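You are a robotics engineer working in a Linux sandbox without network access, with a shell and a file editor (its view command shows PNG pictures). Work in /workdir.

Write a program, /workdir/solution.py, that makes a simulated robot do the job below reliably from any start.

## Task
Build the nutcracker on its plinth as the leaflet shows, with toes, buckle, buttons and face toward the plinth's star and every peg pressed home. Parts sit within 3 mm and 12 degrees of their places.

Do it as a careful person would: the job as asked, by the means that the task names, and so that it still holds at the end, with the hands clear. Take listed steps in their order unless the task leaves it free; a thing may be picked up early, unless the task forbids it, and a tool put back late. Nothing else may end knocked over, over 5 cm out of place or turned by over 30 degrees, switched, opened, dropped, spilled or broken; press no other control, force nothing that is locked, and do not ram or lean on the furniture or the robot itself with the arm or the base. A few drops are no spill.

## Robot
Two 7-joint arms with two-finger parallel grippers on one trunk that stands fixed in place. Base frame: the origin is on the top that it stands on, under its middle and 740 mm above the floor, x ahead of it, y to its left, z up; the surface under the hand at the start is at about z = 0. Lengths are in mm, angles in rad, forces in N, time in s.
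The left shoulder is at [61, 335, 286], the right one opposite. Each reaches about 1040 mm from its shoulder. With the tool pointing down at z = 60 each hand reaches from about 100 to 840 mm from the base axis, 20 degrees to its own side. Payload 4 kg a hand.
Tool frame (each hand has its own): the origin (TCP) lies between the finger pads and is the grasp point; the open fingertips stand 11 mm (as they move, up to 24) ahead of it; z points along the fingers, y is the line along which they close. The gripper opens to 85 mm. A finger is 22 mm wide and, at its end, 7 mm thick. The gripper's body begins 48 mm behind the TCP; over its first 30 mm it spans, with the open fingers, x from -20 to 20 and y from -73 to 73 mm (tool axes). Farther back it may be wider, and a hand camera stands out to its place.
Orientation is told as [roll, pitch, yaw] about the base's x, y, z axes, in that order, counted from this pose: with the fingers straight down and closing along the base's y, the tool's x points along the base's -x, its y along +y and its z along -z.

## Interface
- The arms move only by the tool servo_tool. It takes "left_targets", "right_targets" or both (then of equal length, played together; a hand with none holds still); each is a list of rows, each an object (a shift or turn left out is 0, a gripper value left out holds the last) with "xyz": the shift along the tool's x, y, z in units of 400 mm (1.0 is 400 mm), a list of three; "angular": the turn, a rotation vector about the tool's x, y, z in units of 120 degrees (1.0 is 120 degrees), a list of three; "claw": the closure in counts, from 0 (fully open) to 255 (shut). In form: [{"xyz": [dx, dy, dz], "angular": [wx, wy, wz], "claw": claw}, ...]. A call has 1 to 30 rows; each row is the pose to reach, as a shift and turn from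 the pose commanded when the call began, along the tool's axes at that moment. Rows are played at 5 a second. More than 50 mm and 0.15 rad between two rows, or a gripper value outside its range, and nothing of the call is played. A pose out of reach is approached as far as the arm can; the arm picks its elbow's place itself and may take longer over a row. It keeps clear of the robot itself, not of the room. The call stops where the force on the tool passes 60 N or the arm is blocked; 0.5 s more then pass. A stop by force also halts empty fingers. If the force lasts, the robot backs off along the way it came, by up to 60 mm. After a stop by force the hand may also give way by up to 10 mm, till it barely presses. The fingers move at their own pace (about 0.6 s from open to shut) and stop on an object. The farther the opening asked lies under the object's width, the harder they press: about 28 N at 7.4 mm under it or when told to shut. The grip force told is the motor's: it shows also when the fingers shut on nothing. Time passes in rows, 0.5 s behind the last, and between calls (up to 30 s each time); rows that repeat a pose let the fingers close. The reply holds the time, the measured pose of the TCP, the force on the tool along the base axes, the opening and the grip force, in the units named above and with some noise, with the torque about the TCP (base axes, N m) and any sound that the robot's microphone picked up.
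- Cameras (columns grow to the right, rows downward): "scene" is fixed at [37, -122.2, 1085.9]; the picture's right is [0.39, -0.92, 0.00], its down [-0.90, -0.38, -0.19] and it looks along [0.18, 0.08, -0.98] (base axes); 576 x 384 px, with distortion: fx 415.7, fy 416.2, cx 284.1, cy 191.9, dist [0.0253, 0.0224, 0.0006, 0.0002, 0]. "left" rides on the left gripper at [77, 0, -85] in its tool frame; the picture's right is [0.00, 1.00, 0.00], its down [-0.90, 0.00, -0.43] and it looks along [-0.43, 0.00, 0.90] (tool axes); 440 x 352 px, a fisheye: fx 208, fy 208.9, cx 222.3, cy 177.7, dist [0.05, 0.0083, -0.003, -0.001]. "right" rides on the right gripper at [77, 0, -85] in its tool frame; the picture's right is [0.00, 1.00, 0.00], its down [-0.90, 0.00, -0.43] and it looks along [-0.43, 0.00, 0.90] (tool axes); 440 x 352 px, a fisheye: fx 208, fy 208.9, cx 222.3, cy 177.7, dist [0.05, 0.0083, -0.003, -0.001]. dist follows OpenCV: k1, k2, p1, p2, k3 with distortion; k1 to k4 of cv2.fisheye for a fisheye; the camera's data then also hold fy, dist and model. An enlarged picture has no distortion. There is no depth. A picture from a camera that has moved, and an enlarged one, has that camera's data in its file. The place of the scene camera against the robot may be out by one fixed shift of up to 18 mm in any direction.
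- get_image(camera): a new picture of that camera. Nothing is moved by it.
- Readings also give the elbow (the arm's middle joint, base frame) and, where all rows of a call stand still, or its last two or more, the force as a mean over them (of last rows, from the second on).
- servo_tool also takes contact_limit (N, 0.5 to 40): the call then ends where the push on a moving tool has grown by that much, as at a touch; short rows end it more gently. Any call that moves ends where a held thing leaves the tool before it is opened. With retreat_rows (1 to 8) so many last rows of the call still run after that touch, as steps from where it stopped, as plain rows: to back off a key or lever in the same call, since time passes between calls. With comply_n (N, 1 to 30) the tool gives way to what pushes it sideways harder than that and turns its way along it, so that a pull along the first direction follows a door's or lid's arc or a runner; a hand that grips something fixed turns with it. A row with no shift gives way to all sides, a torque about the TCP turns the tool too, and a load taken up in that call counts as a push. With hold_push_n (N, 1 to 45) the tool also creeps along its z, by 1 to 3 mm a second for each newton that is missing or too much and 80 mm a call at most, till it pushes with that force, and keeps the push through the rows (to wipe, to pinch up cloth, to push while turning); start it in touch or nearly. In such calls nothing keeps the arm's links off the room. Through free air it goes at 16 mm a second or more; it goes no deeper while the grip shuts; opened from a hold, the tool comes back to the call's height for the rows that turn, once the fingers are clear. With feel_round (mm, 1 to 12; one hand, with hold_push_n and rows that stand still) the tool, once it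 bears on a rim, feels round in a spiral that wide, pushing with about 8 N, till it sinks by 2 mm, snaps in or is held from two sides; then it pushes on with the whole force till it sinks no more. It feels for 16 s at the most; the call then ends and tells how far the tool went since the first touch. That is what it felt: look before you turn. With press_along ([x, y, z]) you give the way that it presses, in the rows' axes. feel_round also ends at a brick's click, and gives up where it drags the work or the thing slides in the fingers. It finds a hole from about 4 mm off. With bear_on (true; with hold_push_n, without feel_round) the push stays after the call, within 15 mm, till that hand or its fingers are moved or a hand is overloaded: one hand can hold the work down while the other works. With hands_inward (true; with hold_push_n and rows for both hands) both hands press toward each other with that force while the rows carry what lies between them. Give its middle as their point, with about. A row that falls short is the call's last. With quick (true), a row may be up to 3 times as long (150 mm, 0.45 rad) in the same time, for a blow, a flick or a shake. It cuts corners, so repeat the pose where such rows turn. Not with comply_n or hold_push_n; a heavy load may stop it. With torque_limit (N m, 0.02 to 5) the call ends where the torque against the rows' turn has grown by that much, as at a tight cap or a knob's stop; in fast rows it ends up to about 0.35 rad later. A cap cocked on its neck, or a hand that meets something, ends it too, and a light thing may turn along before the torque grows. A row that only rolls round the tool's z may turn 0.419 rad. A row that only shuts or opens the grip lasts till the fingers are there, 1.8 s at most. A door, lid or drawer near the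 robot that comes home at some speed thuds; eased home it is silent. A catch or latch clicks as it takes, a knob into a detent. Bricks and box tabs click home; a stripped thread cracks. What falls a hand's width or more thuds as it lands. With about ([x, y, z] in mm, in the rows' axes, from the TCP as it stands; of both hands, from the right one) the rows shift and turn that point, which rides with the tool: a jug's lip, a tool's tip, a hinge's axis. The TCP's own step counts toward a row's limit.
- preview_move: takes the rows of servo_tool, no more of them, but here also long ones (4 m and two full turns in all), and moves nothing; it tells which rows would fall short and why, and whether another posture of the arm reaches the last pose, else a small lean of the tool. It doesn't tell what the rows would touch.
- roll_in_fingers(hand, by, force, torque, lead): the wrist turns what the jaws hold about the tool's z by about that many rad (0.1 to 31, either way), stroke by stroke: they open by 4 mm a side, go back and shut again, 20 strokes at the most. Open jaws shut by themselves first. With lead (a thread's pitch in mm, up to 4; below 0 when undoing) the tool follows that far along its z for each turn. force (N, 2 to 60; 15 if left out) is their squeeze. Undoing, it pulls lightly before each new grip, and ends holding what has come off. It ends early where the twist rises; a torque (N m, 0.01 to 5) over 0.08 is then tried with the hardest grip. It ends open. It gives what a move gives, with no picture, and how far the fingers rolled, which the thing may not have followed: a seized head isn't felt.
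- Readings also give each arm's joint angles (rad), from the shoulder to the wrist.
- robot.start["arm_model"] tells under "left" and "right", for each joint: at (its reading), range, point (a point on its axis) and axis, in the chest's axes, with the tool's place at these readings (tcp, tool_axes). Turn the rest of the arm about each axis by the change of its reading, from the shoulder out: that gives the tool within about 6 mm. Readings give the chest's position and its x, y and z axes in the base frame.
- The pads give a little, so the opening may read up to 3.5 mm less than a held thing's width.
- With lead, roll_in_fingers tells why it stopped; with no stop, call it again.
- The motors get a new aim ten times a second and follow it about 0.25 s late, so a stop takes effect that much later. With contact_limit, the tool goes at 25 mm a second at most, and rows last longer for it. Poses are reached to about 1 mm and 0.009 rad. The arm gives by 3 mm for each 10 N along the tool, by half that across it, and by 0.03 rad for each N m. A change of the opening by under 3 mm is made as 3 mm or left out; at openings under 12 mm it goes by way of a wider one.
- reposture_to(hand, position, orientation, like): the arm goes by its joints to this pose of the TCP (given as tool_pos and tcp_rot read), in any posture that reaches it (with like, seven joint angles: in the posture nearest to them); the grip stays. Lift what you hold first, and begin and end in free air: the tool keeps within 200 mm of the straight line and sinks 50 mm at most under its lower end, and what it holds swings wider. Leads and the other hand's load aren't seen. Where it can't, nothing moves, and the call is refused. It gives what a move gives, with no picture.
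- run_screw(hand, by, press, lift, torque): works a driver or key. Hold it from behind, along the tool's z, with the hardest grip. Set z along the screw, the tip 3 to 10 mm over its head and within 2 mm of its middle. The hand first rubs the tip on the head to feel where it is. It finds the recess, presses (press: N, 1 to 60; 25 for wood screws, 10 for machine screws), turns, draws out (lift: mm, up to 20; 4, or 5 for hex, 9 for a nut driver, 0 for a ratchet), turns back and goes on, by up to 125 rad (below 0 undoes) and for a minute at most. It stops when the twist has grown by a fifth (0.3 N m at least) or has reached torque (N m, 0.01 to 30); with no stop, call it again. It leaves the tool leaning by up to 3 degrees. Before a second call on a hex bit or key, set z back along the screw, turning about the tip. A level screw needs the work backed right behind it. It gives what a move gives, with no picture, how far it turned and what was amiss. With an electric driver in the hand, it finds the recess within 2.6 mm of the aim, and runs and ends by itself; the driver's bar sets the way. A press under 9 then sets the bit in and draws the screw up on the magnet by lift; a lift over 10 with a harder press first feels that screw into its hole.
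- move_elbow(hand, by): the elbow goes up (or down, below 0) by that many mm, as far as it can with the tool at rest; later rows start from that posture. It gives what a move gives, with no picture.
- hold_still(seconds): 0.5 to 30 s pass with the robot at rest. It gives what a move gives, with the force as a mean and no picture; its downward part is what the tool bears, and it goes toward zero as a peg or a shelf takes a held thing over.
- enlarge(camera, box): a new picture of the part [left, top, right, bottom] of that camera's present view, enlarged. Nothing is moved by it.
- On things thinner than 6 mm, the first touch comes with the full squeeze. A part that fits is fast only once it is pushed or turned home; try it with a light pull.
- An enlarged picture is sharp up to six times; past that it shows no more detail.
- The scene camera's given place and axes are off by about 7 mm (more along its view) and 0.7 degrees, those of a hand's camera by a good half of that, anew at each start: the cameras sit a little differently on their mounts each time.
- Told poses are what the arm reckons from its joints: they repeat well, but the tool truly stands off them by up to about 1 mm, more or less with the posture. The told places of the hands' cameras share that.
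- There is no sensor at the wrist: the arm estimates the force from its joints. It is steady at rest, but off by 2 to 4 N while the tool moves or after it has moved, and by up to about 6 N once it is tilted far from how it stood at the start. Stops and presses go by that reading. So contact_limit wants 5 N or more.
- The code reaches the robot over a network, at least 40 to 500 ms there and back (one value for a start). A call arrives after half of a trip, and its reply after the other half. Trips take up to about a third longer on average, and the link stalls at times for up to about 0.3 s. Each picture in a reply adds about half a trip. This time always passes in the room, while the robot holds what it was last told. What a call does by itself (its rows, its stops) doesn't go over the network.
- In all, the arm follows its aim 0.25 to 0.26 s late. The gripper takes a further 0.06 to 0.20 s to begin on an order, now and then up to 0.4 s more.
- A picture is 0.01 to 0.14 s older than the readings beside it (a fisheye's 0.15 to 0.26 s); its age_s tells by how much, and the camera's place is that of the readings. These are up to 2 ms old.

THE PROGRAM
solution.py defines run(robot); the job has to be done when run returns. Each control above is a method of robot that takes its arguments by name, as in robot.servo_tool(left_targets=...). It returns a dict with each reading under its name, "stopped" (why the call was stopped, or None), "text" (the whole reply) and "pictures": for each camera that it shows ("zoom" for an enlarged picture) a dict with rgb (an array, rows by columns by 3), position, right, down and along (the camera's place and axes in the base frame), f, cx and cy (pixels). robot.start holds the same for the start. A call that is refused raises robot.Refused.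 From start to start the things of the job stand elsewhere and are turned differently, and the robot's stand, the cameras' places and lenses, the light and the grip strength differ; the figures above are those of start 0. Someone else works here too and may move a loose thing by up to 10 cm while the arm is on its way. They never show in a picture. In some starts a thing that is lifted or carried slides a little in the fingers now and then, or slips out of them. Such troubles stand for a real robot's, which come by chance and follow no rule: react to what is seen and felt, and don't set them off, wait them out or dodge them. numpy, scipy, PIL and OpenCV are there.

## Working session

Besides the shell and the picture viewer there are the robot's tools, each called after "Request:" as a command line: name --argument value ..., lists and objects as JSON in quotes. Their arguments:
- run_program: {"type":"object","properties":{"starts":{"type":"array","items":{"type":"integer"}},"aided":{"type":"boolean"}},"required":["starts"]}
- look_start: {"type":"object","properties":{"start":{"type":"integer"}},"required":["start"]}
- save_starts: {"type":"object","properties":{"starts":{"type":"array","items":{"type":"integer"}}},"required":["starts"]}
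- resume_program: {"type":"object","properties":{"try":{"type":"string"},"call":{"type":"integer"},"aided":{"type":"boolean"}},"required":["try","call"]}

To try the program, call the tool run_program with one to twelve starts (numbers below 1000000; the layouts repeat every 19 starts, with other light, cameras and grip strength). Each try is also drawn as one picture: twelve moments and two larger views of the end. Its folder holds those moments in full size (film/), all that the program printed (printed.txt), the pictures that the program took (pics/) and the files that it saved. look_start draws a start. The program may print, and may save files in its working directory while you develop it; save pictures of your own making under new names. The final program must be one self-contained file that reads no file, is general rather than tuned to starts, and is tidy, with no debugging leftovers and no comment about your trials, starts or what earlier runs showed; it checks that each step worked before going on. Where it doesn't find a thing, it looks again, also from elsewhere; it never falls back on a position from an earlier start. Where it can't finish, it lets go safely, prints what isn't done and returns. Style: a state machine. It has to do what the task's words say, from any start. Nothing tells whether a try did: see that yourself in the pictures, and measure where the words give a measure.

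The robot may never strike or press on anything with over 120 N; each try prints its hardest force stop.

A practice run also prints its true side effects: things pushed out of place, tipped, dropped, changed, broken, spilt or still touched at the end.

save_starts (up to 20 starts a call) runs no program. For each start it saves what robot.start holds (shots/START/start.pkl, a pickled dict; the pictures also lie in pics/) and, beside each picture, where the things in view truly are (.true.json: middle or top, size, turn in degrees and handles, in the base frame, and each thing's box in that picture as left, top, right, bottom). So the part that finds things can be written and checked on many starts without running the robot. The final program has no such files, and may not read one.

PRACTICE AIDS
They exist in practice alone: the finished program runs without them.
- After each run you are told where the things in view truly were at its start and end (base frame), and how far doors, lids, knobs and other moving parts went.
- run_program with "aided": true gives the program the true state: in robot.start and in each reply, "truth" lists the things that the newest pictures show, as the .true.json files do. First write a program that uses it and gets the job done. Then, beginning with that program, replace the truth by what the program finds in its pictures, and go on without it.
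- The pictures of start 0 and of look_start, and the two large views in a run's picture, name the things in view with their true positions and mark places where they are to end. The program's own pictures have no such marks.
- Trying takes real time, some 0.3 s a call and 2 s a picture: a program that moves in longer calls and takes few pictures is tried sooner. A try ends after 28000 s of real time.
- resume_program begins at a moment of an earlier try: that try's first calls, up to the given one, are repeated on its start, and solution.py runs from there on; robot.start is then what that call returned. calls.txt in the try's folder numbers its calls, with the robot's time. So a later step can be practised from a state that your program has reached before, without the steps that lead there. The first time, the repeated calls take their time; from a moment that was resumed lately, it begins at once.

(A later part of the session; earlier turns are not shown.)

```bash
cd /workdir/dev; cat p5_room.py
```

```text
# ---------------------------------------------------------------- the parts and the room

class Part:
    """A part of the nutcracker: its seats on the plinth, the stops on its way there, and where it is pressed."""

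    def __init__(self, name, shape, seats, crown, peg_length=10.0, leads=((0, 0, 22),), symmetric=False):
        self.name, self.shape, self.seats, self.symmetric = name, shape, seats, symmetric
        self.crown, self.peg_length, self.leads = np.array(crown, float), peg_length, np.array(leads, float)
        self.body, self.held, self.home, self.not_at = None, False, False, []


def list_parts():
    """The parts in the leaflet's order. The legs share their seats."""
    feet = [(-13, 12, 24), (13, 12, 24)]
    return [
        Part("first leg", LEG, feet, (0, 0, 72)),
        Part("second leg", LEG, feet, (0, 0, 72)),
        Part("drum", DRUM, [(44, -22, 24)], (0, 0, 26), symmetric=True),
        Part("waist", WAIST, [(0, 12, 86)], (0, 0, 26)),
        Part("coat", COAT, [(0, 12, 112)], (0, 0, 48)),
        Part("straight arm", STRAIGHT_ARM, [(23, 12, 160)], (1, 0, 6), 11.5, [(4, 0, 23)]),
        Part("bent arm", BENT_ARM, [(-23, 12, 160)], (-1, 0, 6), 11.5, [(-4, 0, 23)]),
        Part("head", HEAD, [(0, 12, 160)], (0, 0, 40)),
        Part("hat", HAT, [(0, 12, 200)], (0, 0, 42), symmetric=True),
        Part("plume", PLUME, [(0, 12, 242)], (0, 0, 27), 9, symmetric=True),
        Part("staff", STAFF, [(-41, -15, 24)], (0, 0, 174), 12, [(0, 0, 128), (0, 0, 22)], True),
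    ]


def slab(paint, xs, ys, zs):
    return Body(Shape([block(paint, xs, ys, zs)]), np.eye(4))


def grid_over(xs, ys, step, z=0.0):
    x, y = np.meshgrid(np.arange(*xs, step), np.arange(*ys, step), indexing="ij")
    return np.stack([x, y, np.full(x.shape, z)], -1)


class Room:
    """What is known of the table and all that is on it."""

    def __init__(self, arms):
        self.parts, self.figure, self.leaflet, self.boards = list_parts(), None, None, []
        self.set_table(np.array([(-50.0, 650.0), (-550.0, 550.0)]))
        self.posts = [Body(POLE, np.eye(4))] + [Body(ARM_BASE, pose_of(arm.chain.shoulder * (1, 1, 0))) for arm in arms]
        self.usual_cast = np.zeros(3)

    def set_table(self, extent):
        """Takes it that walls stand at the table's far edge and sides."""
        self.extent, self.table = extent, slab("table", *extent, (-40, 0))
        (_, back), (right, left), wide = *extent, (-1500, 1500)
        self.walls = [slab("paper", xs, ys, (-40, 2000)) for xs, ys in (
            ((back - 8, 1500), wide), (wide, (left - 8, 1500)), (wide, (-1500, right + 8)))]

    def scene(self, without=()):
        """The bodies that show in pictures."""
        things = [self.leaflet, *self.boards, self.figure, *(part.body for part in self.parts if not part.held)]
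        return [self.table, *self.posts, *(thing for thing in things if thing and thing not in without)]

    def obstacles(self, without=()):
        return self.scene(without) + self.walls

    def fix(self, part, seat):
        """Makes a part one with the figure."""
        self.figure.shape = self.figure.shape.joined(part.shape, seat)
        part.body, part.home = None, True
        part.seats.remove(seat)

    def top_under(self, points):
        """The height of the table, board or plinth under each point."""
        height = np.zeros(points.shape[:-1])
        for body in [*self.boards, self.figure]:
            centre, half, _ = body.shape.bulks[0]
            over = np.all(np.abs((points - body.pose[:3, 3]) @ body.pose[:3, :2]) < half[:2], -1)
            height[over] = centre[2] + half[2]
        return height

    def settle(self, shape, poses):
        """The poses, raised or lowered till the shape about rests on what is under it."""
        points = carry(poses, shape.skin(200)[0])
        sunk = (self.top_under(points) - points[..., 2]).max(1)
        return shifted(poses, UP * (sunk - np.clip(sunk, -4, 2))[:, None])

    def stands(self, shape):
        """The poses in which the boards' holes and rack hold a shape upright."""
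        spins, stands = pose_of(rot=turn_about("z", np.arange(0, 360, 15))), []
        for board in self.boards:
            with_rack = board.shape is HEAD_BOARD
            if shape in (LEG, DRUM, HEAD, HAT, PLUME):
                stands += [board.pose @ pose_of((*at, 15)) @ spins for at in (HEAD_HOLES if with_rack else BODY_HOLES)]
            elif shape is COAT and not with_rack:
                stands.append(board.pose @ pose_of((70, 50, 15)) @ spins[::12])
            elif shape is STAFF and with_rack:
                stands.append(board.pose @ pose_of((95, 60, 15)) @ spins)
            elif shape in (STRAIGHT_ARM, BENT_ARM) and with_rack:
                near, far = (-21, -69) if shape is STRAIGHT_ARM else (-69, -21)
                stands.append(board.pose @ pose_of([(near, 60, 73), (far, 60, 73)]) @ spins[::12])
        return stands

    def measure_table(self, views):
        """Finds the table's edges."""
        ground = grid_over((-50, 1000), (-900, 900), 10)
        bare = np.zeros(ground.shape[:2], bool)
        for view in views:
            pixels = view.project(ground)
            bare |= view.inside(pixels, 2) & (view.chance_at(pixels, PAINT["table"]) > 0.7)
        labels = cv2.connectedComponents(cv2.morphologyEx(np.uint8(bare), cv2.MORPH_OPEN, np.ones((4, 4), np.uint8)))[1]
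        sizes = np.bincount(labels.ravel())
        bare = (labels > 0) & (sizes[labels] > sizes[1:].max() / 5)
        xs, ys = ground[bare.sum(1) > 12, 0, 0], ground[0, bare.sum(0) > 12, 1]
        self.set_table(np.array([(xs.min(), xs.max() + 5), (ys.min() - 5, ys.max() + 5)]))

    def find_large(self, views, shape, step, turns, least=1.0):
        """The best pose of a large thing that stands on the table, or None."""
        witness = Witness(views, self.scene())
        seeds = pose_of(grid_over(*self.extent, step).reshape(-1, 1, 3), turns).reshape(-1, 4, 4)
        poses, scores = witness.search(shape, seeds, np.array([step, step, 0, 0, 0, 12]) * 0.6, rounds=12)
        shown = witness.weigh(shape, poses[:1], 700)[1][0]
        return poses[0] if scores[0] > least * max(shown, 7000) else None

    def find_figure(self, views):
        """Finds the plinth with what is built on it; a bare one is told end from end by its holes."""
        shape, before, self.figure = self.figure.shape if self.figure else PLINTH, self.figure, None
        pose = self.find_large(views, shape, 25, turn_about("z", np.arange(0, 360, 20)), 0.5)
        if pose is None:
            self.figure = before
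        elif shape is PLINTH:
            self.figure = self.best_by_holes(views, pose, [(PLINTH, 24, PLINTH_HOLES)])
        else:
            poses = [pose, pose @ pose_of(rot=turn_about("z", 180))]
            witness, slack = Witness(views, self.scene()), (6, 6, 0.3, 0.05, 0.05, 5)
            self.figure = max((judge(witness, self.scene(), shape, pose, slack) for pose in poses),
                              key=lambda trial: trial.score).body
        return pose is not None

    def find_furniture(self, views):
        if not self.leaflet:
            pose = self.find_large(views, LEAFLET, 40, turn_about("z", np.arange(-150, -29, 15)) @ LEAFLET_LEAN, 0.2)
            if pose is not None:
                leaflet = Body(LEAFLET, pose)
                fit([copy.copy(view) for view in views], [leaflet], [(15, 15, 2, 0.5, 0.5, 4)], self.scene(),
                    (25, 16, 10, 6, 3), (3, 0.1))
                self.leaflet = leaflet
        kinds = [(BODY_BOARD, 15, BODY_HOLES), (HEAD_BOARD, 15, HEAD_HOLES + ((95, 60), (-90, 60), (0, 60)))]
        for _ in range(2 - len(self.boards)):
            pose = self.find_large(views, BODY_BOARD, 40, turn_about("z", np.arange(0, 180, 15)))
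            if pose is not None:
                left = [kind for kind in kinds if all(kind[0] is not board.shape for board in self.boards)]
                self.boards.append(self.best_by_holes(views, pose, left))

    def best_by_holes(self, views, pose, kinds):
        """Of these shapes at a pose or half a turn from it, the one whose holes do not show its paint."""
        plain = Body(Shape(kinds[0][0].solids[:1]), pose)
        seeing = [copy.copy(view) for view in views if view.inside(view.project(plain.centre), -120)]
        fit(seeing, [plain], [(8, 8, 0.1, 0.01, 0.01, 4)], self.scene(), (12, 8, 5, 3, 2), (4, 0.1))
        choices = []
        for (shape, top, holes), spin in itertools.product(kinds, (0, 180)):
            body, marks = Body(shape, plain.pose @ pose_of(rot=turn_about("z", spin))), []
            points = carry(body.pose, np.c_[holes, np.full(len(holes), top)][:, None] + grid_over((-3, 4), (-3, 4), 3).reshape(-1, 3))
            for view in seeing:
                pixels = view.project(points)
                shows = view.inside(pixels[:, 4]) & np.isinf(view.cast(view.hiders + self.posts, pixels[:, 4])[0])
                marks += list(np.maximum(1 - view.chance_at(pixels, plain.shape.solids[0].paint),
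                                         view.chance_at(pixels, PAINT["hole"])).max(1)[shows] - 0.6)
            choices.append((sum(marks), body))
        return max(choices, key=lambda choice: choice[0])[1]

    def find_part(self, part, views, around=None, within=0.0, closely=False):
        """The likeliest poses of a part, anywhere or near a point, their scores and the mean score by area."""
        shape, witness = part.shape, Witness(views, self.scene([part.body]))
        paints = np.bincount(shape.skin(200)[2], minlength=len(PAINTS))
        step = np.clip(shape.radius / 3, 6, 10)
        places = grid_over(*self.extent, step).reshape(-1, 3)
        stands = np.concatenate(self.stands(shape) or [np.zeros((0, 4, 4))])

        def wanted(points):
            if around is not None:
                return np.linalg.norm((points - around)[:, :2], axis=1) < within
            return np.all([np.linalg.norm((points - spot)[:, :2], axis=1) > 30 for spot in [(9e3, 0, 0), *part.not_at]], 0)

        places, stands = places[wanted(places)], stands[wanted(carry(stands, shape.centre))]
        places[:, 2] = self.top_under(places)
        turns = resting_turns(shape)
        heights = -((shape.corners - shape.centre) @ turns[:, 2].T).min(0)
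        places = places[witness.standing_out(places + UP * heights.min(), np.nonzero(paints > 20)[0])]
        found = []
        if len(places):
            seeds = shifted(poses_at(shape, places, turns), UP * np.tile(heights, len(places))[:, None])
            found.append(witness.search(shape, seeds, np.array([4, 4, 2, 14, 14, 14]), 24 if closely else 12,
                                        self.settle, 12 if closely else 8))
        if part.body and around is not None:
            found.append(witness.search(shape, part.body.pose[None], np.array([2, 2, 2, 5, 5, 5]), rounds=8))
        if len(stands):
            poses, scores = witness.search(shape, stands, np.array([1.5, 1.5, 0.7, 0.7, 0.7, 4]), 8, rounds=8)
            found.append((poses, scores * 1.08))
        if not found:
            return np.zeros((0, 4, 4)), np.zeros(0), 0.0
        poses, scores = (np.concatenate(column) for column in zip(*found))
        poses, scores = poses[np.argsort(-scores)], -np.sort(-scores)
        return poses, scores, scores[0] / max(witness.weigh(shape, poses[:1], 700)[1][0], shape.skin(200)[3] * 25)

    def find_parts(self, views, parts):
        """Roughly finds parts, the large ones first, and each once more with the others known."""
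        for part in parts:
            part.body = None
        for part in sorted(parts, key=lambda part: -part.shape.skin(200)[3]) * 2:
            poses, _, quality = self.find_part(part, views)
            part.body = Body(part.shape, poses[0]) if quality > 0.6 else None

    def update_about(self, views, parts, point):
        """Corrects the poses of the boards and of these parts from close views of a point."""
        for board in self.boards:
            if clearance([board], point[None, None], 0)[0] < FAR:
                fit([copy.copy(view) for view in views], [board], [(4, 4, 0.3, 0.02, 0.02, 1)], self.scene([board]),
                    (8, 5, 3, 2, 1), (0.5, 0.1))
        for part in parts:
            poses, _, quality = self.find_part(part, views, part.body.centre if part.body else point, 40 if part.body else 130)
            if quality > 1.5:
                trial = judge(Witness(views, self.scene([part.body])), self.scene([part.body]), part.shape, poses[0])
                part.body = trial.body if trial.share > 0.55 else part.body

    def sinking(self, body):
        """How deep a body lies in the table or a board, but for a peg in a hole."""
        points = carry(body.pose, body.shape.skin(200)[0])
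        if body.pose[2, 2] > 0.99 and points[:, 2].min() > 0:
            return 0.0
        return max((self.top_under(points) - points[:, 2]).max(), 0.0)

    def pin_down(self, part, views, around, within):
        """Finds a part's exact pose in close views. Returns by how much it beats the same pose
        turned half round, or None if the part is not there."""
        shape, scene = part.shape, self.scene([part.body])
        poses, scores, quality = self.find_part(part, views, around, within, closely=True)
        if quality < 1.0:
            return None
        witness = Witness(views, scene)
        trials = [judge(witness, scene, shape, pose) for pose in poses[distinct(shape, poses, scores, 4, 3)]]
        for spins in ((), (45, 90, 135, 180, 225, 270, 315), (180,)) if not part.symmetric else ((),):
            trials.sort(key=lambda trial: 150 * max(self.sinking(trial.body) - 2, 0) - trial.score)
            best = trials[0]
            turned = [judge(witness, scene, shape, best.body.pose @ pose_of(rot=turn_about("z", spin))) for spin in spins]
            trials += turned
        if best.share < 0.45 or best.quality < 1.0:
            return None
        part.body = best.body
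        return best.score - turned[0].score if turned else np.inf

    def follow(self, part, pose, views, scene):
        """The pose of a part that should be at this one but may have slid, or None if it is not there."""
        shape, witness = part.shape, Witness(views, scene)
        trials = [judge(witness, scene, shape, pose, (2.5, 2.5, 2.5, 4, 4, 4))]
        if trials[0].share < 0.7:
            steps = np.random.default_rng(0).normal(size=(1500, 6)) * (7, 7, 7, 0.2, 0.2, 0.2)
            poses, scores = witness.search(shape, nudged(pose, steps, carry(pose, shape.centre)),
                                           np.array([3, 3, 3, 8, 8, 8]))
            trials += [judge(witness, scene, shape, other) for other in poses[distinct(shape, poses, scores, 4, 3)]]
        best = max(trials, key=lambda trial: trial.score * (1.08 if trial is trials[0] else 1))
        if best.share < (0.35 if best.quality > 0.8 else 0.5):
            return None
        return spun_like(best.body.pose, pose) if part.symmetric else best.body.pose

    def gauge(self, part, pose, views):
        """Fits the figure and a part at it in the same views. Returns the part's pose, or None if it is not there."""
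        scene = self.scene([self.figure, part.body])
        figure, body = Body(self.figure.shape, self.figure.pose), Body(part.shape, pose)
        hits, count = fit(views, [figure], [(4, 4, 1, 0.3, 0.3, 3)], scene + [body], (8, 5, 3, 2, 1), (1, 0.15))[0][0].sum(0)
        if hits < 0.3 * count + 20:
            raise FigureLost("the figure is not where it was")
        body.pose = self.follow(part, pose, views, scene + [figure])
        if body.pose is None:
            return None
        fit(views, [figure, body], [(1, 1, 1, 0.3, 0.3, 1), (2, 2, 2, 3, 3, 3)], scene, (2, 1, 0.6), (0.6, 0.1))
        self.figure.pose = figure.pose
        return spun_like(body.pose, pose) if part.symmetric else body.pose
```

```bash
cd /workdir/dev; cat p6_plan.py
```

```text
# ---------------------------------------------------------------- grasps

WIDE_SPARE, NARROW_SPARE = 13.0, 9.0    # how much wider than a part the hand opens
GRASP = np.dtype([("tool", float, (4, 4)), ("width", float), ("back", float), ("cost", float), ("aside", float),
                  ("family", int)])


def pad_holds(points, normals, trim):
    """Where the pads can hold a skin that is given in the tool's axes, with its small trimmings apart:
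    the TCP's place, the width between the pads, how poor a hold it is, and the middle of the touch."""
    x, y, z = np.float32(points[np.abs(normals[:, 1]) > 0.4].T)
    facing = normals[np.abs(normals[:, 1]) > 0.4, 1]
    across, tip = (np.float32(a.reshape(-1, 1)) for a in np.meshgrid(
        np.arange(x.min() // 3 - 2, x.max() / 3 + 3) * 3, np.arange(z.min() + 4, z.max() + 24, 2.5)))
    inside = np.minimum(11 - np.abs(x - across), 18.75 - np.abs(z - tip + 18.75))
    some = (inside > 1).sum(1) > 8
    across, tip, inside = across[some], tip[some], inside[some]
    trimmed = (np.abs(trim[:, 0] - across) < 12) & (np.abs(trim[:, 2] - tip + 18.75) < 20)
    sides, costs = [], 0
    for side in (1, -1):
        face = np.where(inside > -1.5, side * y, -99).max(1)
        touch = np.float32((inside > 0.8) & (side * y > face[:, None] - 0.6) & (side * facing > 0.93))
        count, *sums = (touch @ np.c_[np.ones(len(x)), x, z, x * x + z * z]).T
        middle = np.transpose(sums[:2]) / (count[:, None] + 1e-9)
        spread = np.sqrt(np.maximum(sums[2] / (count + 1e-9) - np.sum(middle ** 2, 1), 0.01))
        proud = np.where(trimmed, side * trim[:, 1], -99).max(1, initial=-99) - face
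        shallow = np.maximum(4 - np.sum(touch * inside, 1) / (count + 1e-9), 0)
        costs = costs + np.where(count > 2, 3.5 / (spread + 0.7) + 0.25 * np.maximum(proud - 1, 0) + 0.25 * shallow, np.inf)
        sides.append((face, middle, spread))
    (front, front_middle, front_spread), (rear, rear_middle, rear_spread) = sides
    costs[np.linalg.norm(front_middle - rear_middle, axis=1) > 1 + 0.4 * np.minimum(front_spread, rear_spread)] = np.inf
    costs += np.linalg.norm(front_middle - np.c_[across, tip - 16], axis=1) / 40
    widths = np.clip(front + rear, 0, 85)
    middles = np.c_[front_middle[:, 0], (front - rear) / 2, front_middle[:, 1]]
    return np.c_[across, middles[:, 1], tip[:, 0] - fingertip(widths)], widths, costs, middles


@functools.lru_cache(None)
def pad_skin(shape):
    """Points and normals of a shape without its trimmings, and the trimmings' corners."""
    large = [solid for solid in shape.solids if solid.volume > 300 or solid.paint == PAINT["wood"]]
    trim = [solid.corners for solid in shape.solids if solid not in large]
    return *Shape(large).skin(1500)[:2], np.concatenate(trim + [np.zeros((0, 3))])


@functools.lru_cache(None)
def grasps_across(shape, way):
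    """Tool poses in a shape's frame at which the hand holds it, closing level at this angle to its y axis."""
    (points, normals, trim), found = pad_skin(shape), []
    for tilt in range(-135, 136, 15):
        rot = turn_about("z", way) @ turn_about("y", tilt) @ FINGERS_DOWN
        places, widths, costs, middles = pad_holds(points @ rot, normals @ rot, trim @ rot)
        costs += (np.linalg.norm((middles @ rot.T)[:, :2], axis=1) / 20) ** 2
        fine = (costs < 5) & (widths < 85 - WIDE_SPARE)
        if fine.any():
            grasps = np.zeros(fine.sum(), GRASP)
            grasps["tool"], grasps["width"] = pose_of(places[fine] @ rot.T, rot), widths[fine]
            x, _, z = (points @ rot).T
            nearest = np.where(np.abs(x - places[fine, :1]) < 16, z, np.inf).min(1)
            grasps["back"] = places[fine, 2] + fingertip(widths[fine]) + 12 - nearest
            grasps["cost"], grasps["family"] = costs[fine], tilt
            behind = balls_for(widths[fine])[:, hand_balls(0)[:, 3] > 7]
            found.append(grasps[gaps_at([Body(shape, np.eye(4))], grasps["tool"], behind) > 1])
    return np.concatenate(found + [np.zeros(0, GRASP)])


def grasps_for(part, rot):
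    """The grasps on a part in this rotation at which the fingers close about level."""
    ways = np.arange(0, 180, 30 if part.symmetric else 15)
    if abs(rot[2, 2]) < 0.95:
        level = round(np.degrees(np.arctan2(rot[2, 1], rot[2, 0]))) % 180
        ways = np.unique(np.append(level + np.array([-20, 0, 20]), [] if part.symmetric else [0, 90]))
    found = []
    for way, flip in itertools.product(ways[np.abs((rot @ turn_about("z", ways))[:, 2, 1]) < 0.6], (0, 180)):
        grasps = grasps_across(part.shape, 0 if part.symmetric else way).copy()
        grasps["tool"] = (pose_of(rot=turn_about("z", way * part.symmetric)) @ grasps["tool"]
                          @ pose_of(rot=turn_about("z", flip)))
        grasps["family"] += 1000 * len(found)
        found.append(grasps[leaning(pose_of(rot=rot) @ grasps["tool"]) < 1.5])
    return np.concatenate(found)


def grasp_held(arm):
    """The grasp in which an arm holds its load, as a list of one."""
    x, _, z = carry(arm.grip, pad_skin(arm.load)[0]).T
    back = fingertip(arm.width) + 12 - z[np.abs(x) < 16].min(initial=0)
    return np.array([(inverse(arm.grip), arm.held_width, back, 0, 0, 0)], GRASP)


def leaning(tools):
    """What it costs to work with the fingers so far from straight down."""
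    return (degrees_between(tools[..., :3, 2], -UP) / 70) ** 2


def close_costs(obstacles, poses, grasps, spare, rise=0.0):
    """What the tightness costs at these grasps on parts at these poses: shut, rising, opened and backing off."""
    tools = poses @ grasps["tool"]
    gaps = np.where(leaning(tools) < 2.5, FAR, 0.0)
    stops = [(0, 0, up) for up in np.arange(0, rise + 1, 14)] + [(spare, share, 0) for share in (0, 0.35, 0.7, 1)]
    for wider, share, up in stops:
        k = np.nonzero(gaps > 1.5)[0]
        if len(k):
            there = shifted(backed(tools[k], grasps["back"][k] * share), UP * up)
            gaps[k] = np.minimum(gaps[k], gaps_at(obstacles, there, balls_for(grasps["width"][k] + wider)))
    return tightness(gaps) + leaning(tools)


def tip_costs(obstacles, poses, grasps, spare):
    """The same, quickly, from the fingertips' corners alone."""
    tools, corners = poses @ grasps["tool"], np.ones((len(grasps), 4, 4))
    corners[..., 0], corners[..., 3] = (-10.5, -10.5, 10.5, 10.5), 0.6
    corners[..., 1] = (grasps["width"][:, None] + spare + 13) / 2 * (-1, 1, -1, 1)
    corners[..., 2] = fingertip(grasps["width"][:, None]) - 0.5
    return tightness(gaps_at(obstacles, tools, corners)) + leaning(tools)


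def best_of_families(costs, families, count):
    """The numbers of the cheapest member of each family, for so many families."""
    order = np.argsort(costs)[:np.isfinite(costs).sum()]
    return order[np.sort(np.unique(families[order], return_index=True)[1])][:count]


Way = collections.namedtuple("Way", "inner loaded empty joints cost")


def ways_to(arm, obstacles, shape, poses, grasps, spare, leads=0.0):
    """The arm's ways to grasps on parts at these poses: the tool's pose there and where it is
    in free air with the part and without it, the postures at all three, and the cost."""
    inner = poses @ grasps["tool"]
    loaded, loaded_gaps = arm.climb(obstacles, shifted(inner, leads),
                                    balls_for(grasps["width"], shape, inverse(grasps["tool"])))
    empty, empty_gaps = arm.climb(obstacles, backed(inner, grasps["back"] + 10), balls_for(grasps["width"] + spare))
    joints, costs = arm.postures(obstacles, inner, loaded, empty)
    costs += np.maximum(-inner[:, 1, 3] * np.sign(arm.chain.shoulder[1]), 0) / 150
    return Way(inner, loaded, empty, joints, costs + tightness(np.minimum(loaded_gaps, empty_gaps)) / 3)


Goal = collections.namedtuple("Goal", "pose lead cost seat")
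Plan = collections.namedtuple("Plan", "cost arm grasp spare goal pick place")


class Planner:
    """Chooses the hand, the grasp and the goal for a part, the idle arm taken to be parked."""

    def __init__(self, room):
        self.room, self.random, self.rests = room, np.random.default_rng(2), []

    def hopeful(self, costs, count):
        """The numbers of so many cheap candidates, with some chance for dearer ones."""
        return np.argsort(costs + self.random.random(len(costs)) * 2.5)[:min(count, np.isfinite(costs).sum())]

    def takeable(self, part, pose, obstacles, spare, count):
        """Grasps for which there is room on a part at a pose, and their costs.
        Where room is short, the hand may stand to one side of a part that lies."""
        grasps = grasps_for(part, pose[:3, :3])
        if spare < WIDE_SPARE and abs(pose[2, 2]) < 0.95:
            grasps = np.tile(grasps, 3)
            grasps["aside"] = np.repeat((0, -4, 4), len(grasps) // 3)
            grasps["tool"] = shifted(grasps["tool"], grasps["tool"][:, :3, 1] * grasps["aside"][:, None])
            grasps["cost"] += np.abs(grasps["aside"]) / 4
        grasps = grasps[self.hopeful(grasps["cost"] + tip_costs(obstacles, pose, grasps, spare), count)]
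        costs = grasps["cost"] + close_costs(obstacles, pose, grasps, spare)
        return grasps[np.isfinite(costs)], costs[np.isfinite(costs)]

    def seats(self, part):
        figure = self.room.figure.pose
        return [Goal(figure @ pose_of(seat, turn_about("z", spin)), figure[:3, :3] @ part.leads[0], 0.0, seat)
                for seat in part.seats for spin in (range(0, 360, 15) if part.symmetric else [0])]

    def free_spots(self, part, count):
        """Level places apart from each other, with room to lay a part down and take it again."""
        room, obstacles = self.room, self.room.obstacles([part.body])[1:]
        spots = grid_over((170, 520), (-540, 540), 15).reshape(-1, 3)
        spots[:, 2] = room.top_under(spots)
        rim = spots[:, None] + ways_up(np.arange(0, 360, 30), [0])[0] * (min(part.shape.radius, 45) + 18)
        things = [body for body in obstacles if body not in room.boards]
        merits = (clearance(obstacles, rim + UP * (FAR + 10), 0) + np.minimum(clearance(things, spots[:, None], 0), FAR)
                  + np.minimum(clearance(things, rim, 0), 25) * 3 - 10 * np.ptp(room.top_under(rim), axis=1)
                  - np.linalg.norm(np.abs(spots) - (350, 170, 0), axis=1) / 10 + self.random.random(len(spots)) * 8)
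        chosen = []
        while len(chosen) < count and merits.max() > 60:
            chosen.append(spots[merits.argmax()])
            merits[np.linalg.norm(spots - chosen[-1], axis=1) < 90] = 0
        return chosen

    def resting_places(self, part, arms):
        """Poses to lay a part down in so that it can be taken for its seat from there."""
        room, seats, goals = self.room, self.seats(part)[::4 if part.symmetric else 1], []
        obstacles = room.obstacles([part.body])
        spots = self.free_spots(part, 5)
        turns = [rot for rot in [part.body.pose[:3, :3], *resting_turns(part.shape)[:len(resting_turns(part.shape)) // 18]]
                 if abs(rot[2, 2]) < 0.3 or (part.shape is WAIST and rot[2, 2] > 0.99)]
        for rot in turns[:2 if part.symmetric else None]:
            lying = pose_of(-rot @ part.shape.centre * (1, 1, 0) - UP * (part.shape.corners @ rot[2]).min(), rot)
            grasps, costs = self.takeable(part, shifted(lying, (300, 0, 0)), [room.table], WIDE_SPARE, 600)
            onward = np.array([costs + close_costs(obstacles, seat.pose, grasps, NARROW_SPARE, seat.lead[2])
                               for seat in seats]).ravel()
            k, g = np.divmod(best_of_families(onward, np.tile(grasps["family"], len(seats)), 12), max(len(grasps), 1))
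            if not len(g):
                continue
            seated = np.array([seat.pose for seat in seats])[k] @ grasps["tool"][g]
            onward = onward[k * len(grasps) + g] + [arm.postures(obstacles, seated)[1] for arm in arms]
            for spot in spots:
                poses = pose_of(spot, turn_about("z", np.arange(0, 360, 30))) @ lying
                tools = (poses[:, None] @ grasps["tool"][g]).reshape(-1, 4, 4)
                taking = np.array([arm.postures(obstacles, tools)[1] for arm in arms]) + tightness(
                    gaps_at(obstacles, tools, hand_balls(50)[hand_balls(50)[:, 3] > 7]) - 5)
                costs = (onward[:, None] + taking.reshape(len(arms), len(poses), -1)).min((0, 2))
                goals += [Goal(pose, UP * 12, 2 + cost, None) for pose, cost in zip(poses, costs) if np.isfinite(cost)]
        return goals

    def choose(self, part, arms, goals, grasps, costs, spare=None):
        """The cheapest plan to bring a part to a goal by one of these grasps, or None.
        Without a spare opening, the part is in the hand already."""
        if not len(grasps) or not goals:
            return None
        obstacles = self.room.obstacles([part.body])
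        poses, leads, extras = (np.array(column) for column in list(zip(*goals))[:3])
        g, k = (index.ravel() for index in np.indices((len(grasps), len(goals))))
        tilts = np.einsum("kd,gd->gk", poses[:, 2, :3], grasps["tool"][:, :3, 2]).ravel()
        pairs = self.hopeful(costs[g] + extras[k] + 1.5 * tilts, 5000)
        g, k = g[pairs], k[pairs]
        costs = costs[g] + extras[k] + close_costs(obstacles, poses[k], grasps[g], NARROW_SPARE, leads[0, 2])
        pairs = best_of_families(costs, grasps["family"][g] * len(goals) + k, 240)
        g, k, costs, plans = g[pairs], k[pairs], costs[pairs], []
        for arm in arms if len(pairs) else []:
            around, total, pick = obstacles + arm.other.bodies(arm.other.parked[1]), costs, None
            if spare:
                taken, index = np.unique(g, return_inverse=True)
                pick = Way(*(column[index] for column in ways_to(
                    arm, around, part.shape, part.body.pose, grasps[taken], spare)))
                total = total + pick.cost + (WIDE_SPARE - spare) / 5
            near = np.nonzero(np.isfinite(total))[0]
            if len(near):
                place = ways_to(arm, around, part.shape, poses[k[near]], grasps[g[near]], NARROW_SPARE, leads[k[near]])
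                best = np.argmin(total[near] + place.cost)
                n = near[best]
                plans.append(Plan(total[n] + place.cost[best], arm, grasps[g[n]], spare, goals[k[n]],
                                  pick and Way(*(column[n] for column in pick)), Way(*(column[best] for column in place))))
        return min((plan for plan in plans if np.isfinite(plan.cost)), key=lambda plan: plan.cost, default=None)

    def plan(self, part, arms):
        """Straight to the seat if that is easy, else by way of laying the part down."""
        plans, obstacles, holding = [], self.room.obstacles([part.body]), [arm for arm in arms if arm.load]
        self.rests = self.rests if holding else []
        for direct, enough in ((True, 8), (False, 14)):
            if not direct and not self.rests:
                self.rests = self.resting_places(part, arms)
            goals = self.seats(part) if direct else self.rests
            if holding:
                plans.append(self.choose(part, holding, goals, grasp_held(holding[0]), np.zeros(1)))
            for spare in () if holding else (WIDE_SPARE, NARROW_SPARE):
                if not any(plan and plan.cost < enough for plan in plans):
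                    plans.append(self.choose(part, arms, goals, *self.takeable(part, part.body.pose, obstacles, spare, 4000),
                                             spare))
            if any(plan and plan.cost < 10 for plan in plans):
                break
        if not any(plans):
            self.rests = []
            raise Setback("no grasp suits")
        return min(filter(None, plans), key=lambda plan: plan.cost)

    def pressing(self, part, arm):
        """The tool's pose with its shut fingertips on a part's crown, that in free air above, and the postures."""
        turns = (turn_about("z", np.arange(0, 360, 15))[:, None] @ turn_about("y", [0, -15, 15]) @ FINGERS_DOWN)
        turns = turns.reshape(-1, 3, 3)
        tips = turns @ (0, 3.5 if part.shape in (PLUME, STAFF) else 0, fingertip(0))
        inner = pose_of(carry(part.body.pose, part.crown) - tips, turns)
        obstacles, balls = self.room.obstacles([part.body]), balls_for(np.zeros(len(inner)))
        around = obstacles + arm.other.bodies(arm.other.parked[1])
        outer, gaps = arm.climb(around + [part.body], shifted(inner, UP * 15), balls)
        joints, costs = arm.postures(around, inner, outer)
        costs += (tightness(np.minimum(gaps, gaps_at(obstacles, shifted(inner, -UP * 6), balls) + 3))
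                  + 60 * leaning(inner) + 0.15 * np.abs(joints[:, 1] - arm.joints).sum(1))
        best = costs.argmin()
        return costs[best], inner[best], outer[best], joints[best]
```

```bash
cd /workdir/dev; cat p7_job.py
```

```text
# ---------------------------------------------------------------- the job

SETBACKS_ALLOWED = 12       # for each part
SURVEY_SPOTS = ((470, 420), (470, 110), (160, 130), (160, 480))     # for the left hand; mirrored for the right
PRESS_FORCES = (24, 33, 40)
ALL_ROUND = np.arange(0, 360, 20)


class Job:
    """The state machine. Each state is a method that returns the next state, or raises a Setback."""

    def __init__(self, robot):
        self.link = Link(robot)
        self.arms = left, right = [Arm(self.link, hand) for hand in HANDS]
        left.other, right.other = right, left
        self.room = Room(self.arms)
        self.planner, self.random = Planner(self.room), np.random.default_rng(3)
        self.part, self.arm, self.plan, self.views, self.spot = None, None, None, [], None
        self.surveys = self.setbacks = self.misses = self.presses = self.snaps_before = 0
        self.calibrated = self.helping = False

    def run(self):
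        state = self.survey
        while state:
            try:
                state = state()
            except Setback as setback:
                print(f"{self.part.name if self.part else 'survey'}: {setback}")
                self.setbacks += 1
                state = functools.partial(self.recover, setback) if self.setbacks < SETBACKS_ALLOWED else None
        self.finish()

    # ---- means that the states share

    def around(self, arm):
        return self.room.obstacles() + arm.other.bodies() + arm.other.held()

    def park(self, arm):
        if gap_between(arm.pose, arm.parked[0])[0] > 5:
            self.helping = False
            arm.travel(arm.route(self.around(arm), arm.parked[1]), arm.parked[0])

    def travel(self, arm, pose, joints, later=()):
        """Moves an arm through the air. An idle arm that is in its way, now or in later postures, goes first."""
        other, postures = arm.other, np.array([joints, *later])
        if not other.load and min(gaps_at(other.bodies(), arm.chain.forward(postures)[0], arm.balls()).min(),
                                  arm.chain.limb_gaps(other.bodies(), postures).min() + 15) < 30:
            self.park(other)
        try:
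            nodes = arm.route(self.around(arm), joints)
        except Setback:
            if other.load:
                raise
            self.park(other)
            nodes = arm.route(self.around(arm), joints)
        arm.travel(nodes, pose)

    def photograph(self, arm, point, radius):
        return arm.photograph(point, radius).develop(self.room.scene() + arm.held() + arm.other.held(),
                                                     self.room.usual_cast)

    def station(self, arm, point, distance, ways, costs, subject=None, others=None):
        """Brings an arm's camera to look at a point, from the best of these ways."""
        room, parked = self.room, arm.other.bodies(arm.other.parked[1])
        hiders = room.obstacles([room.table, subject]) + (others or arm.other.bodies())
        obstacles = room.obstacles() + (others or (arm.other.bodies() + arm.other.held() if arm.other.load else parked))
        self.travel(arm, *arm.vantage(obstacles, hiders, np.asarray(point, float), ways, distance, costs))

    def look(self, arm, point, radius, distance, elevation, unlike=(), subject=None, along=None):
        """A picture of a point from about this elevation, from another side than the views it is to be unlike."""
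        ways, _, elevations = ways_up(ALL_ROUND, np.clip(elevation + np.array([-10, 0, 10, 25]), 15, 88))
        costs = np.abs(elevations - elevation) / 20 + self.random.random(len(ways)) * 0.2
        for view in unlike:
            costs += np.maximum(65 - degrees_between(ways, view.eye - point), 0) / 12
        if along is not None:
            costs -= 2.5 * np.abs(ways @ along)
        self.station(arm, point, distance, ways, costs, subject)
        return self.photograph(arm, point, radius)

    def looks(self, arm, wishes):
        """The pictures of as many of these looks as can be had."""
        views = []
        for point, *wish in wishes:
            alike = [view for view in views if np.linalg.norm(view.project(np.array(point, float)) - view.middle) < 30]
            with contextlib.suppress(Setback):
                views.append(self.look(arm, np.array(point, float), *wish, alike))
        return views

    def arm_for(self, point):
        return self.arms[int(point[1] < 0)]

    def calibrate(self, arm):
        """Finds how the camera sits on its hand, from views of the plinth."""
        figure = self.room.figure
        views = self.looks(arm, [(figure.centre, 100, 240, elevation) for elevation in (50, 50, 85, 50)])
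        plinth = Body(figure.shape, figure.pose)
        found, _, twist = fit(views, [plinth], [(5, 5, 1, 0.1, 0.1, 2)], self.room.scene([figure]),
                              (12, 8, 5, 3, 2, 1, 0.6), mount_slack=(5, 0.6)) if len(views) > 2 else ([], 0, 0)
        if len(views) < 3 or np.any(found[0, :, 0] < 0.4 * found[0, :, 1]):
            raise FigureLost("the plinth does not show as it should")
        arm.mount, figure.pose = arm.mount @ pose_of(twist[:3], turn(twist[3:])), plinth.pose

    def goal(self, lead=(0, 0, 0)):
        """The tool's pose that puts the held part this far from its seat."""
        return self.room.figure.pose @ shifted(self.spot, lead) @ inverse(self.arm.grip)

    def offset(self, pose):
        """Where a part at this pose is, counted from its seat, and by how many degrees it is turned from it."""
        seat = self.room.figure.pose @ self.spot
        pose = spun_like(pose, seat) if self.part.symmetric else pose
        return (pose[:3, 3] - seat[:3, 3]) @ self.room.figure.pose[:3, :3], gap_between(pose, seat)[1]

    def call_helper(self, postures):
        """Brings the idle hand's camera to see the seat from the side, clear of the working arm in these postures."""
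        arm, part, self.helping = self.arm, self.part, False
        point = carry(self.room.figure.pose @ self.spot, UP * (60 if part.shape is STAFF else 8))
        ghosts = arm.bodies() + arm.held() + [body for joints in postures for body in arm.bodies(joints)]
        eye = (arm.chain.forward(postures[0])[0] @ arm.mount)[:3, 3]
        ways, _, elevations = ways_up(ALL_ROUND, (15, 25, 35, 45))
        costs = (np.abs(elevations - 25) / 20 + np.abs(degrees_between(ways, eye - point) - 90) / 25
                 + np.maximum(ways[:, 1] * np.sign(arm.chain.shoulder[1]), 0))
        for distance in (280, 360):
            with contextlib.suppress(Setback):
                self.station(arm.other, point, distance, ways, costs, self.room.figure, ghosts)
                self.helping = True
                return

    def gauge(self, pose):
        """The pose of the part, expected at this one near its seat, as both cameras show it with the figure."""
        seat = self.room.figure.pose @ self.spot
        ends = np.concatenate([carry(pose, self.part.shape.corners), carry(seat, [(0, 0, -35)])])
        point = (ends.min(0) + ends.max(0)) / 2
        radius = np.linalg.norm(ends - point, axis=1).max() + 20
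        views = [self.photograph(arm, point, radius) for arm in (self.arm, self.arm.other)[:1 + self.helping]]
        return self.room.gauge(self.part, pose, views)

    def gauge_held(self):
        """Measures the held part at the figure. Returns by how much it has moved in the hand (mm, degrees)."""
        arm = self.arm
        pose = self.gauge(arm.pose @ arm.grip)
        if pose is None:
            raise Setback("it does not show in the hand")
        before, arm.grip = arm.grip, inverse(arm.pose) @ pose
        return gap_between(*(grip @ pose_of(self.part.shape.centre) for grip in (before, arm.grip)))

    def let_go(self):
        """Opens the hand and leaves the part where it is."""
        arm, part = self.arm, self.part
        grasp = grasp_held(arm)[0]
        arm.relax()
        part.body, part.held, arm.load = arm.held()[0], False, None
        away = backed(arm.aim, grasp["back"] + 10)
        arm.way_back = [arm.climb(self.around(arm), away[None], balls_for([grasp["width"] + NARROW_SPARE]))[0][0], away]
        arm.open_to(grasp["width"] + NARROW_SPARE)
        arm.withdraw()

    # ---- states

    def survey(self):
        """Looks over the whole table and finds all that is on it."""
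        room, first = self.room, not self.room.figure
        sides = [(arm, np.array([1, np.sign(arm.chain.shoulder[1]), 1])) for arm in self.arms]
        for arm, side in sides:
            ways = ways_up((150, 180, 210), (70, 80))[0]
            arm.parked = arm.parked or arm.vantage(room.obstacles(), [], side * (330, 400, 0), ways, 520, np.zeros(6))
        views, self.surveys, self.helping = [], self.surveys + 1, False
        for arm, side in sides:
            spots = np.c_[SURVEY_SPOTS, np.zeros(4)] + self.random.normal(0, 40, (4, 3)) * (1, 1, 0) * (self.surveys > 1)
            views += self.looks(arm, [(spot * side, 270, 480, 78 if self.surveys % 2 else 62) for spot in spots])
        if first and views:
            middle = [slab("table", (80, 420), (-480, 480), (-30, 0))]
            room.usual_cast = colour_cast(np.concatenate([view.bare_tones(middle) for view in views]), np.zeros(3))
            room.measure_table([view.develop(room.scene(), room.usual_cast) for view in views])
        if not views or not room.find_figure(views):
            raise FigureLost("the plinth was not found")
        room.find_furniture(views)
        if not room.leaflet or len(room.boards) < 2:
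            raise FigureLost("the boards and the leaflet were not all found")
        loose = [part for part in room.parts if not part.home and not part.held]
        for arm in self.arms:
            arm.floor = min(arm.floor, STAFF_HEIGHT)
        for board in room.boards:
            views += self.looks(self.arm_for(board.centre), [(board.centre * (1, 1, 0) + UP * 40, 190, 400, 52)] * 2)
        room.find_parts(views, loose)
        if room.parts[-1].body or room.parts[-1].held:
            for arm in self.arms:
                arm.floor = LOOSE_HEIGHT
        if not self.calibrated:
            for arm in self.arms[::-1]:
                self.calibrate(arm)
            self.calibrated = True
        return self.choose

    def choose(self):
        """Takes up the first part that is not home."""
        part = next((part for part in self.room.parts if not part.home), None)
        if part is not self.part:
            self.part, self.setbacks, self.misses = part, 0, 0
        return part and (self.inspect if part.held else self.locate)

    def locate(self):
        """Looks closely at the part till its pose is certain, and at what lies next to it."""
        room, part, self.helping = self.room, self.part, False
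        if not part.body:
            raise Setback("it was not found")
        centre, size = part.body.centre, part.shape.radius
        arm, distance = self.arm_for(centre), 200 + size
        self.views = [self.look(arm, centre, size + 105, distance + 30, 65, subject=part.body)]
        poses, _, quality = room.find_part(part, self.views, centre, 125)
        margin = None
        if quality > 0.5:
            part.body.pose = poses[0]
            for _ in range(3):
                front = None if part.symmetric else part.body.pose[:3, 1]
                self.views.append(self.look(arm, part.body.centre, size + 35, distance, 50, self.views, part.body, front))
                margin = room.pin_down(part, self.views, part.body.centre, 40)
                if margin is None or margin > 700:
                    break
        if margin is None:
            part.body, part.not_at = None, part.not_at[-1:] + [centre]
            raise Setback("it is not where it was seen")
        near = [other for other in room.parts if other is not part and not other.home and (
            not other.body or np.linalg.norm(other.body.centre - centre) < 190)]
        room.update_about(self.views, near, centre)
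        return self.pick

    def pick(self):
        """Takes the part and lifts it into free air."""
        room, part = self.room, self.part
        plan = self.planner.plan(part, self.arms)
        arm, grasp, self.arm = plan.arm, plan.grasp, plan.arm
        arm.open_to(grasp["width"] + plan.spare)
        self.travel(arm, plan.pick.empty, plan.pick.joints[2], plan.pick.joints)
        arm.enter(backed(plan.pick.inner, grasp["back"] + 10))
        view, scene = self.photograph(arm, part.body.centre, part.shape.radius + 20), room.scene([part.body])
        pose = room.follow(part, part.body.pose, [view], scene)
        if pose is None or np.linalg.norm(carry(pose, part.shape.centre) - part.body.centre) > 5:
            raise Setback("it has moved")
        before = part.body.pose
        fit(self.views[1:] + [view, copy.copy(view)], [part.body], [(2, 2, 2, 2, 2, 2)], scene, (3, 2, 1, 0.6), (0.5, 0.1))
        part.body.pose = spun_like(part.body.pose, before) if part.symmetric else part.body.pose
        arm.enter(part.body.pose @ grasp["tool"])
        arm.open_to(0)
        if not -5 < arm.width - grasp["width"] < 3:
            arm.open_to(grasp["width"] + plan.spare)
            raise Setback("the fingers did not close on it")
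        arm.load, arm.held_width, part.held = part.shape, max(arm.width + 1, grasp["width"]), True
        arm.grip = inverse(arm.pose) @ part.body.pose
        arm.grip[1, 3] = inverse(grasp["tool"])[1, 3] + grasp["aside"]
        top = arm.climb(self.around(arm), arm.aim[None], arm.balls()[None])[0][0]
        arm.way_back = [top]
        arm.go(shifted(arm.aim, UP * 14), 4)
        arm.go(top, 12)
        arm.way_back = []
        return self.inspect

    def inspect(self):
        """Measures how the part sits in the hand."""
        arm, part = self.arm, self.part
        held = arm.held()[0]
        pose = self.room.follow(part, held.pose, [self.photograph(arm, held.centre, part.shape.radius + 15)],
                                self.room.scene())
        if pose is not None:
            arm.grip = inverse(arm.pose) @ pose
        return self.carry

    def carry(self):
        """Brings the part over its seat, or over a place to lay it down."""
        arm = self.arm
        self.plan = plan = self.planner.plan(self.part, self.arms)
        if plan.goal.seat:
            self.spot = inverse(self.room.figure.pose) @ plan.goal.pose
            self.call_helper(plan.place.joints)
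        self.travel(arm, plan.place.loaded, plan.place.joints[1], plan.place.joints)
        return self.align if plan.goal.seat else self.lay_down

    def lay_down(self):
        """Lays the part down to take it anew."""
        arm, inner = self.arm, self.plan.place.inner
        self.setbacks += 1
        arm.enter(shifted(inner, self.plan.goal.lead))
        arm.slide(shifted(inner, -UP * 1.5), 2, contact_limit=6)
        self.let_go()
        return self.locate

    def align(self):
        """Lowers the part to just over its seat, measuring on the way."""
        arm, figure = self.arm, self.room.figure.pose
        slid, turned = self.gauge_held()
        if slid > 6 or turned > 8 or gap_between(figure, self.room.figure.pose)[0] > 8:
            return self.carry
        for lead in self.part.leads:
            for attempt in range(3):
                arm.enter(self.goal(lead))
                self.gauge_held()
                off, turned = self.offset(arm.pose @ arm.grip)
                if np.linalg.norm(off - lead) < 2 and turned < 2:
                    break
            if lead[2] > 100:
                arm.enter(self.goal(lead))
        return self.insert

    def insert(self):
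        """Feels the peg into its hole and pushes it in as far as the grip will."""
        arm, part = self.arm, self.part
        aside = np.append(self.random.normal(0, 0.35 * min(self.misses, 3), 2), 0)
        self.snaps_before, self.presses, above = self.link.snaps, 0, self.goal(aside + UP * (part.peg_length + 4))
        arm.enter(above)
        arm.way_back.append(above)

        def entered():
            return self.offset(arm.pose @ arm.grip)[0][2] < part.peg_length - 2.2

        for _ in range(2):
            if not entered():
                arm.slide(self.goal(aside - UP * 2), 2, contact_limit=7)
        if entered() and self.link.snaps == self.snaps_before:
            if self.offset(arm.pose @ arm.grip)[0][2] > 0.8:
                arm.slide(self.goal(aside - UP * 9), 2, contact_limit=18)
            if self.link.snaps == self.snaps_before:
                arm.relax()
                with contextlib.suppress(Setback):
                    self.gauge_held()
        if not entered():
            self.misses += 1
            raise Setback("the peg missed its hole")
        self.let_go()
        return self.verify

    def verify(self):
        """Looks whether the part is home."""
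        part = self.part
        if not self.helping:
            self.call_helper([self.arm.joints])
        pose = self.gauge(part.body.pose)
        if pose is None:
            raise Setback("it is gone from its seat")
        part.body.pose, (off, turned) = pose, self.offset(pose)
        if np.hypot(*off[:2]) > 3.5 or turned > 12 or off[2] > part.peg_length:
            raise Setback("it does not stand in its seat")
        unsure = self.link.snaps == self.snaps_before and not self.presses and part.shape is not STAFF
        if off[2] > 1.0 or unsure:
            return self.press
        self.room.fix(part, self.plan.goal.seat)
        return self.choose

    def press(self):
        """Presses the part home with the shut fingertips."""
        if self.presses == len(PRESS_FORCES):
            raise Setback("it does not go home")
        self.presses += 1
        choices = [(*self.planner.pressing(self.part, arm), arm) for arm in (self.arm, self.arm.other)]
        cost, inner, outer, joints, arm = min(choices, key=lambda choice: choice[0] + 3 * (choice[-1] is not self.arm))
        if np.isinf(cost):
            raise Setback("there is no room to press it")
        self.arm, self.helping = arm, self.helping and arm is self.arm
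        arm.open_to(0)
        self.travel(arm, outer, joints[1], joints)
        arm.enter(shifted(inner, UP * 6))
        arm.way_back.append(arm.aim)
        arm.slide(shifted(inner, -UP * 30), 2, contact_limit=PRESS_FORCES[self.presses - 1])
        arm.withdraw()
        self.part.body.pose = self.room.figure.pose @ self.spot
        return self.verify

    def recover(self, setback):
        """Brings the hands back into free air and takes the work up again from what is known."""
        part = self.part
        for arm in self.arms:
            arm.withdraw()
            if arm.emptied():
                centre = arm.held()[0].centre
                part.body.pose = shifted(part.body.pose, (centre - part.body.centre) * (1, 1, 0))
                arm.load, part.held = None, False
        return self.survey if isinstance(setback, FigureLost) or not part or not part.body else self.choose

    def finish(self):
        """Leaves the hands empty and clear, and tells what is not done."""
        for arm in self.arms:
            with contextlib.suppress(Setback):
                arm.withdraw()
                if arm.load:
                    self.put_away(arm)
                if arm.parked:
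                    self.park(arm)
        undone = [part.name for part in self.room.parts if not part.home]
        print("Not done: " + ", ".join(undone) if undone else "The nutcracker is built.")

    def put_away(self, arm):
        """Lowers what a hand holds onto a free place, the fingers down, and lets go."""
        tools = pose_of(rot=turn_about("z", ALL_ROUND) @ FINGERS_DOWN)
        reach = carry(tools[0], arm.balls()[:, :3])[:, 2].min() - 12
        goals = [Goal(shifted(tool, spot - UP * reach) @ arm.grip, UP, 0.0, None)
                 for spot in self.planner.free_spots(self.part, 8) for tool in tools]
        plan = self.planner.choose(self.part, [arm], goals, grasp_held(arm), np.zeros(1))
        if plan:
            self.travel(arm, plan.place.loaded, plan.place.joints[1], plan.place.joints)
        arm.slide(shifted(arm.aim, -UP * 400), 5, contact_limit=7)
        self.let_go()


def run(robot):
    Job(robot).run()
```

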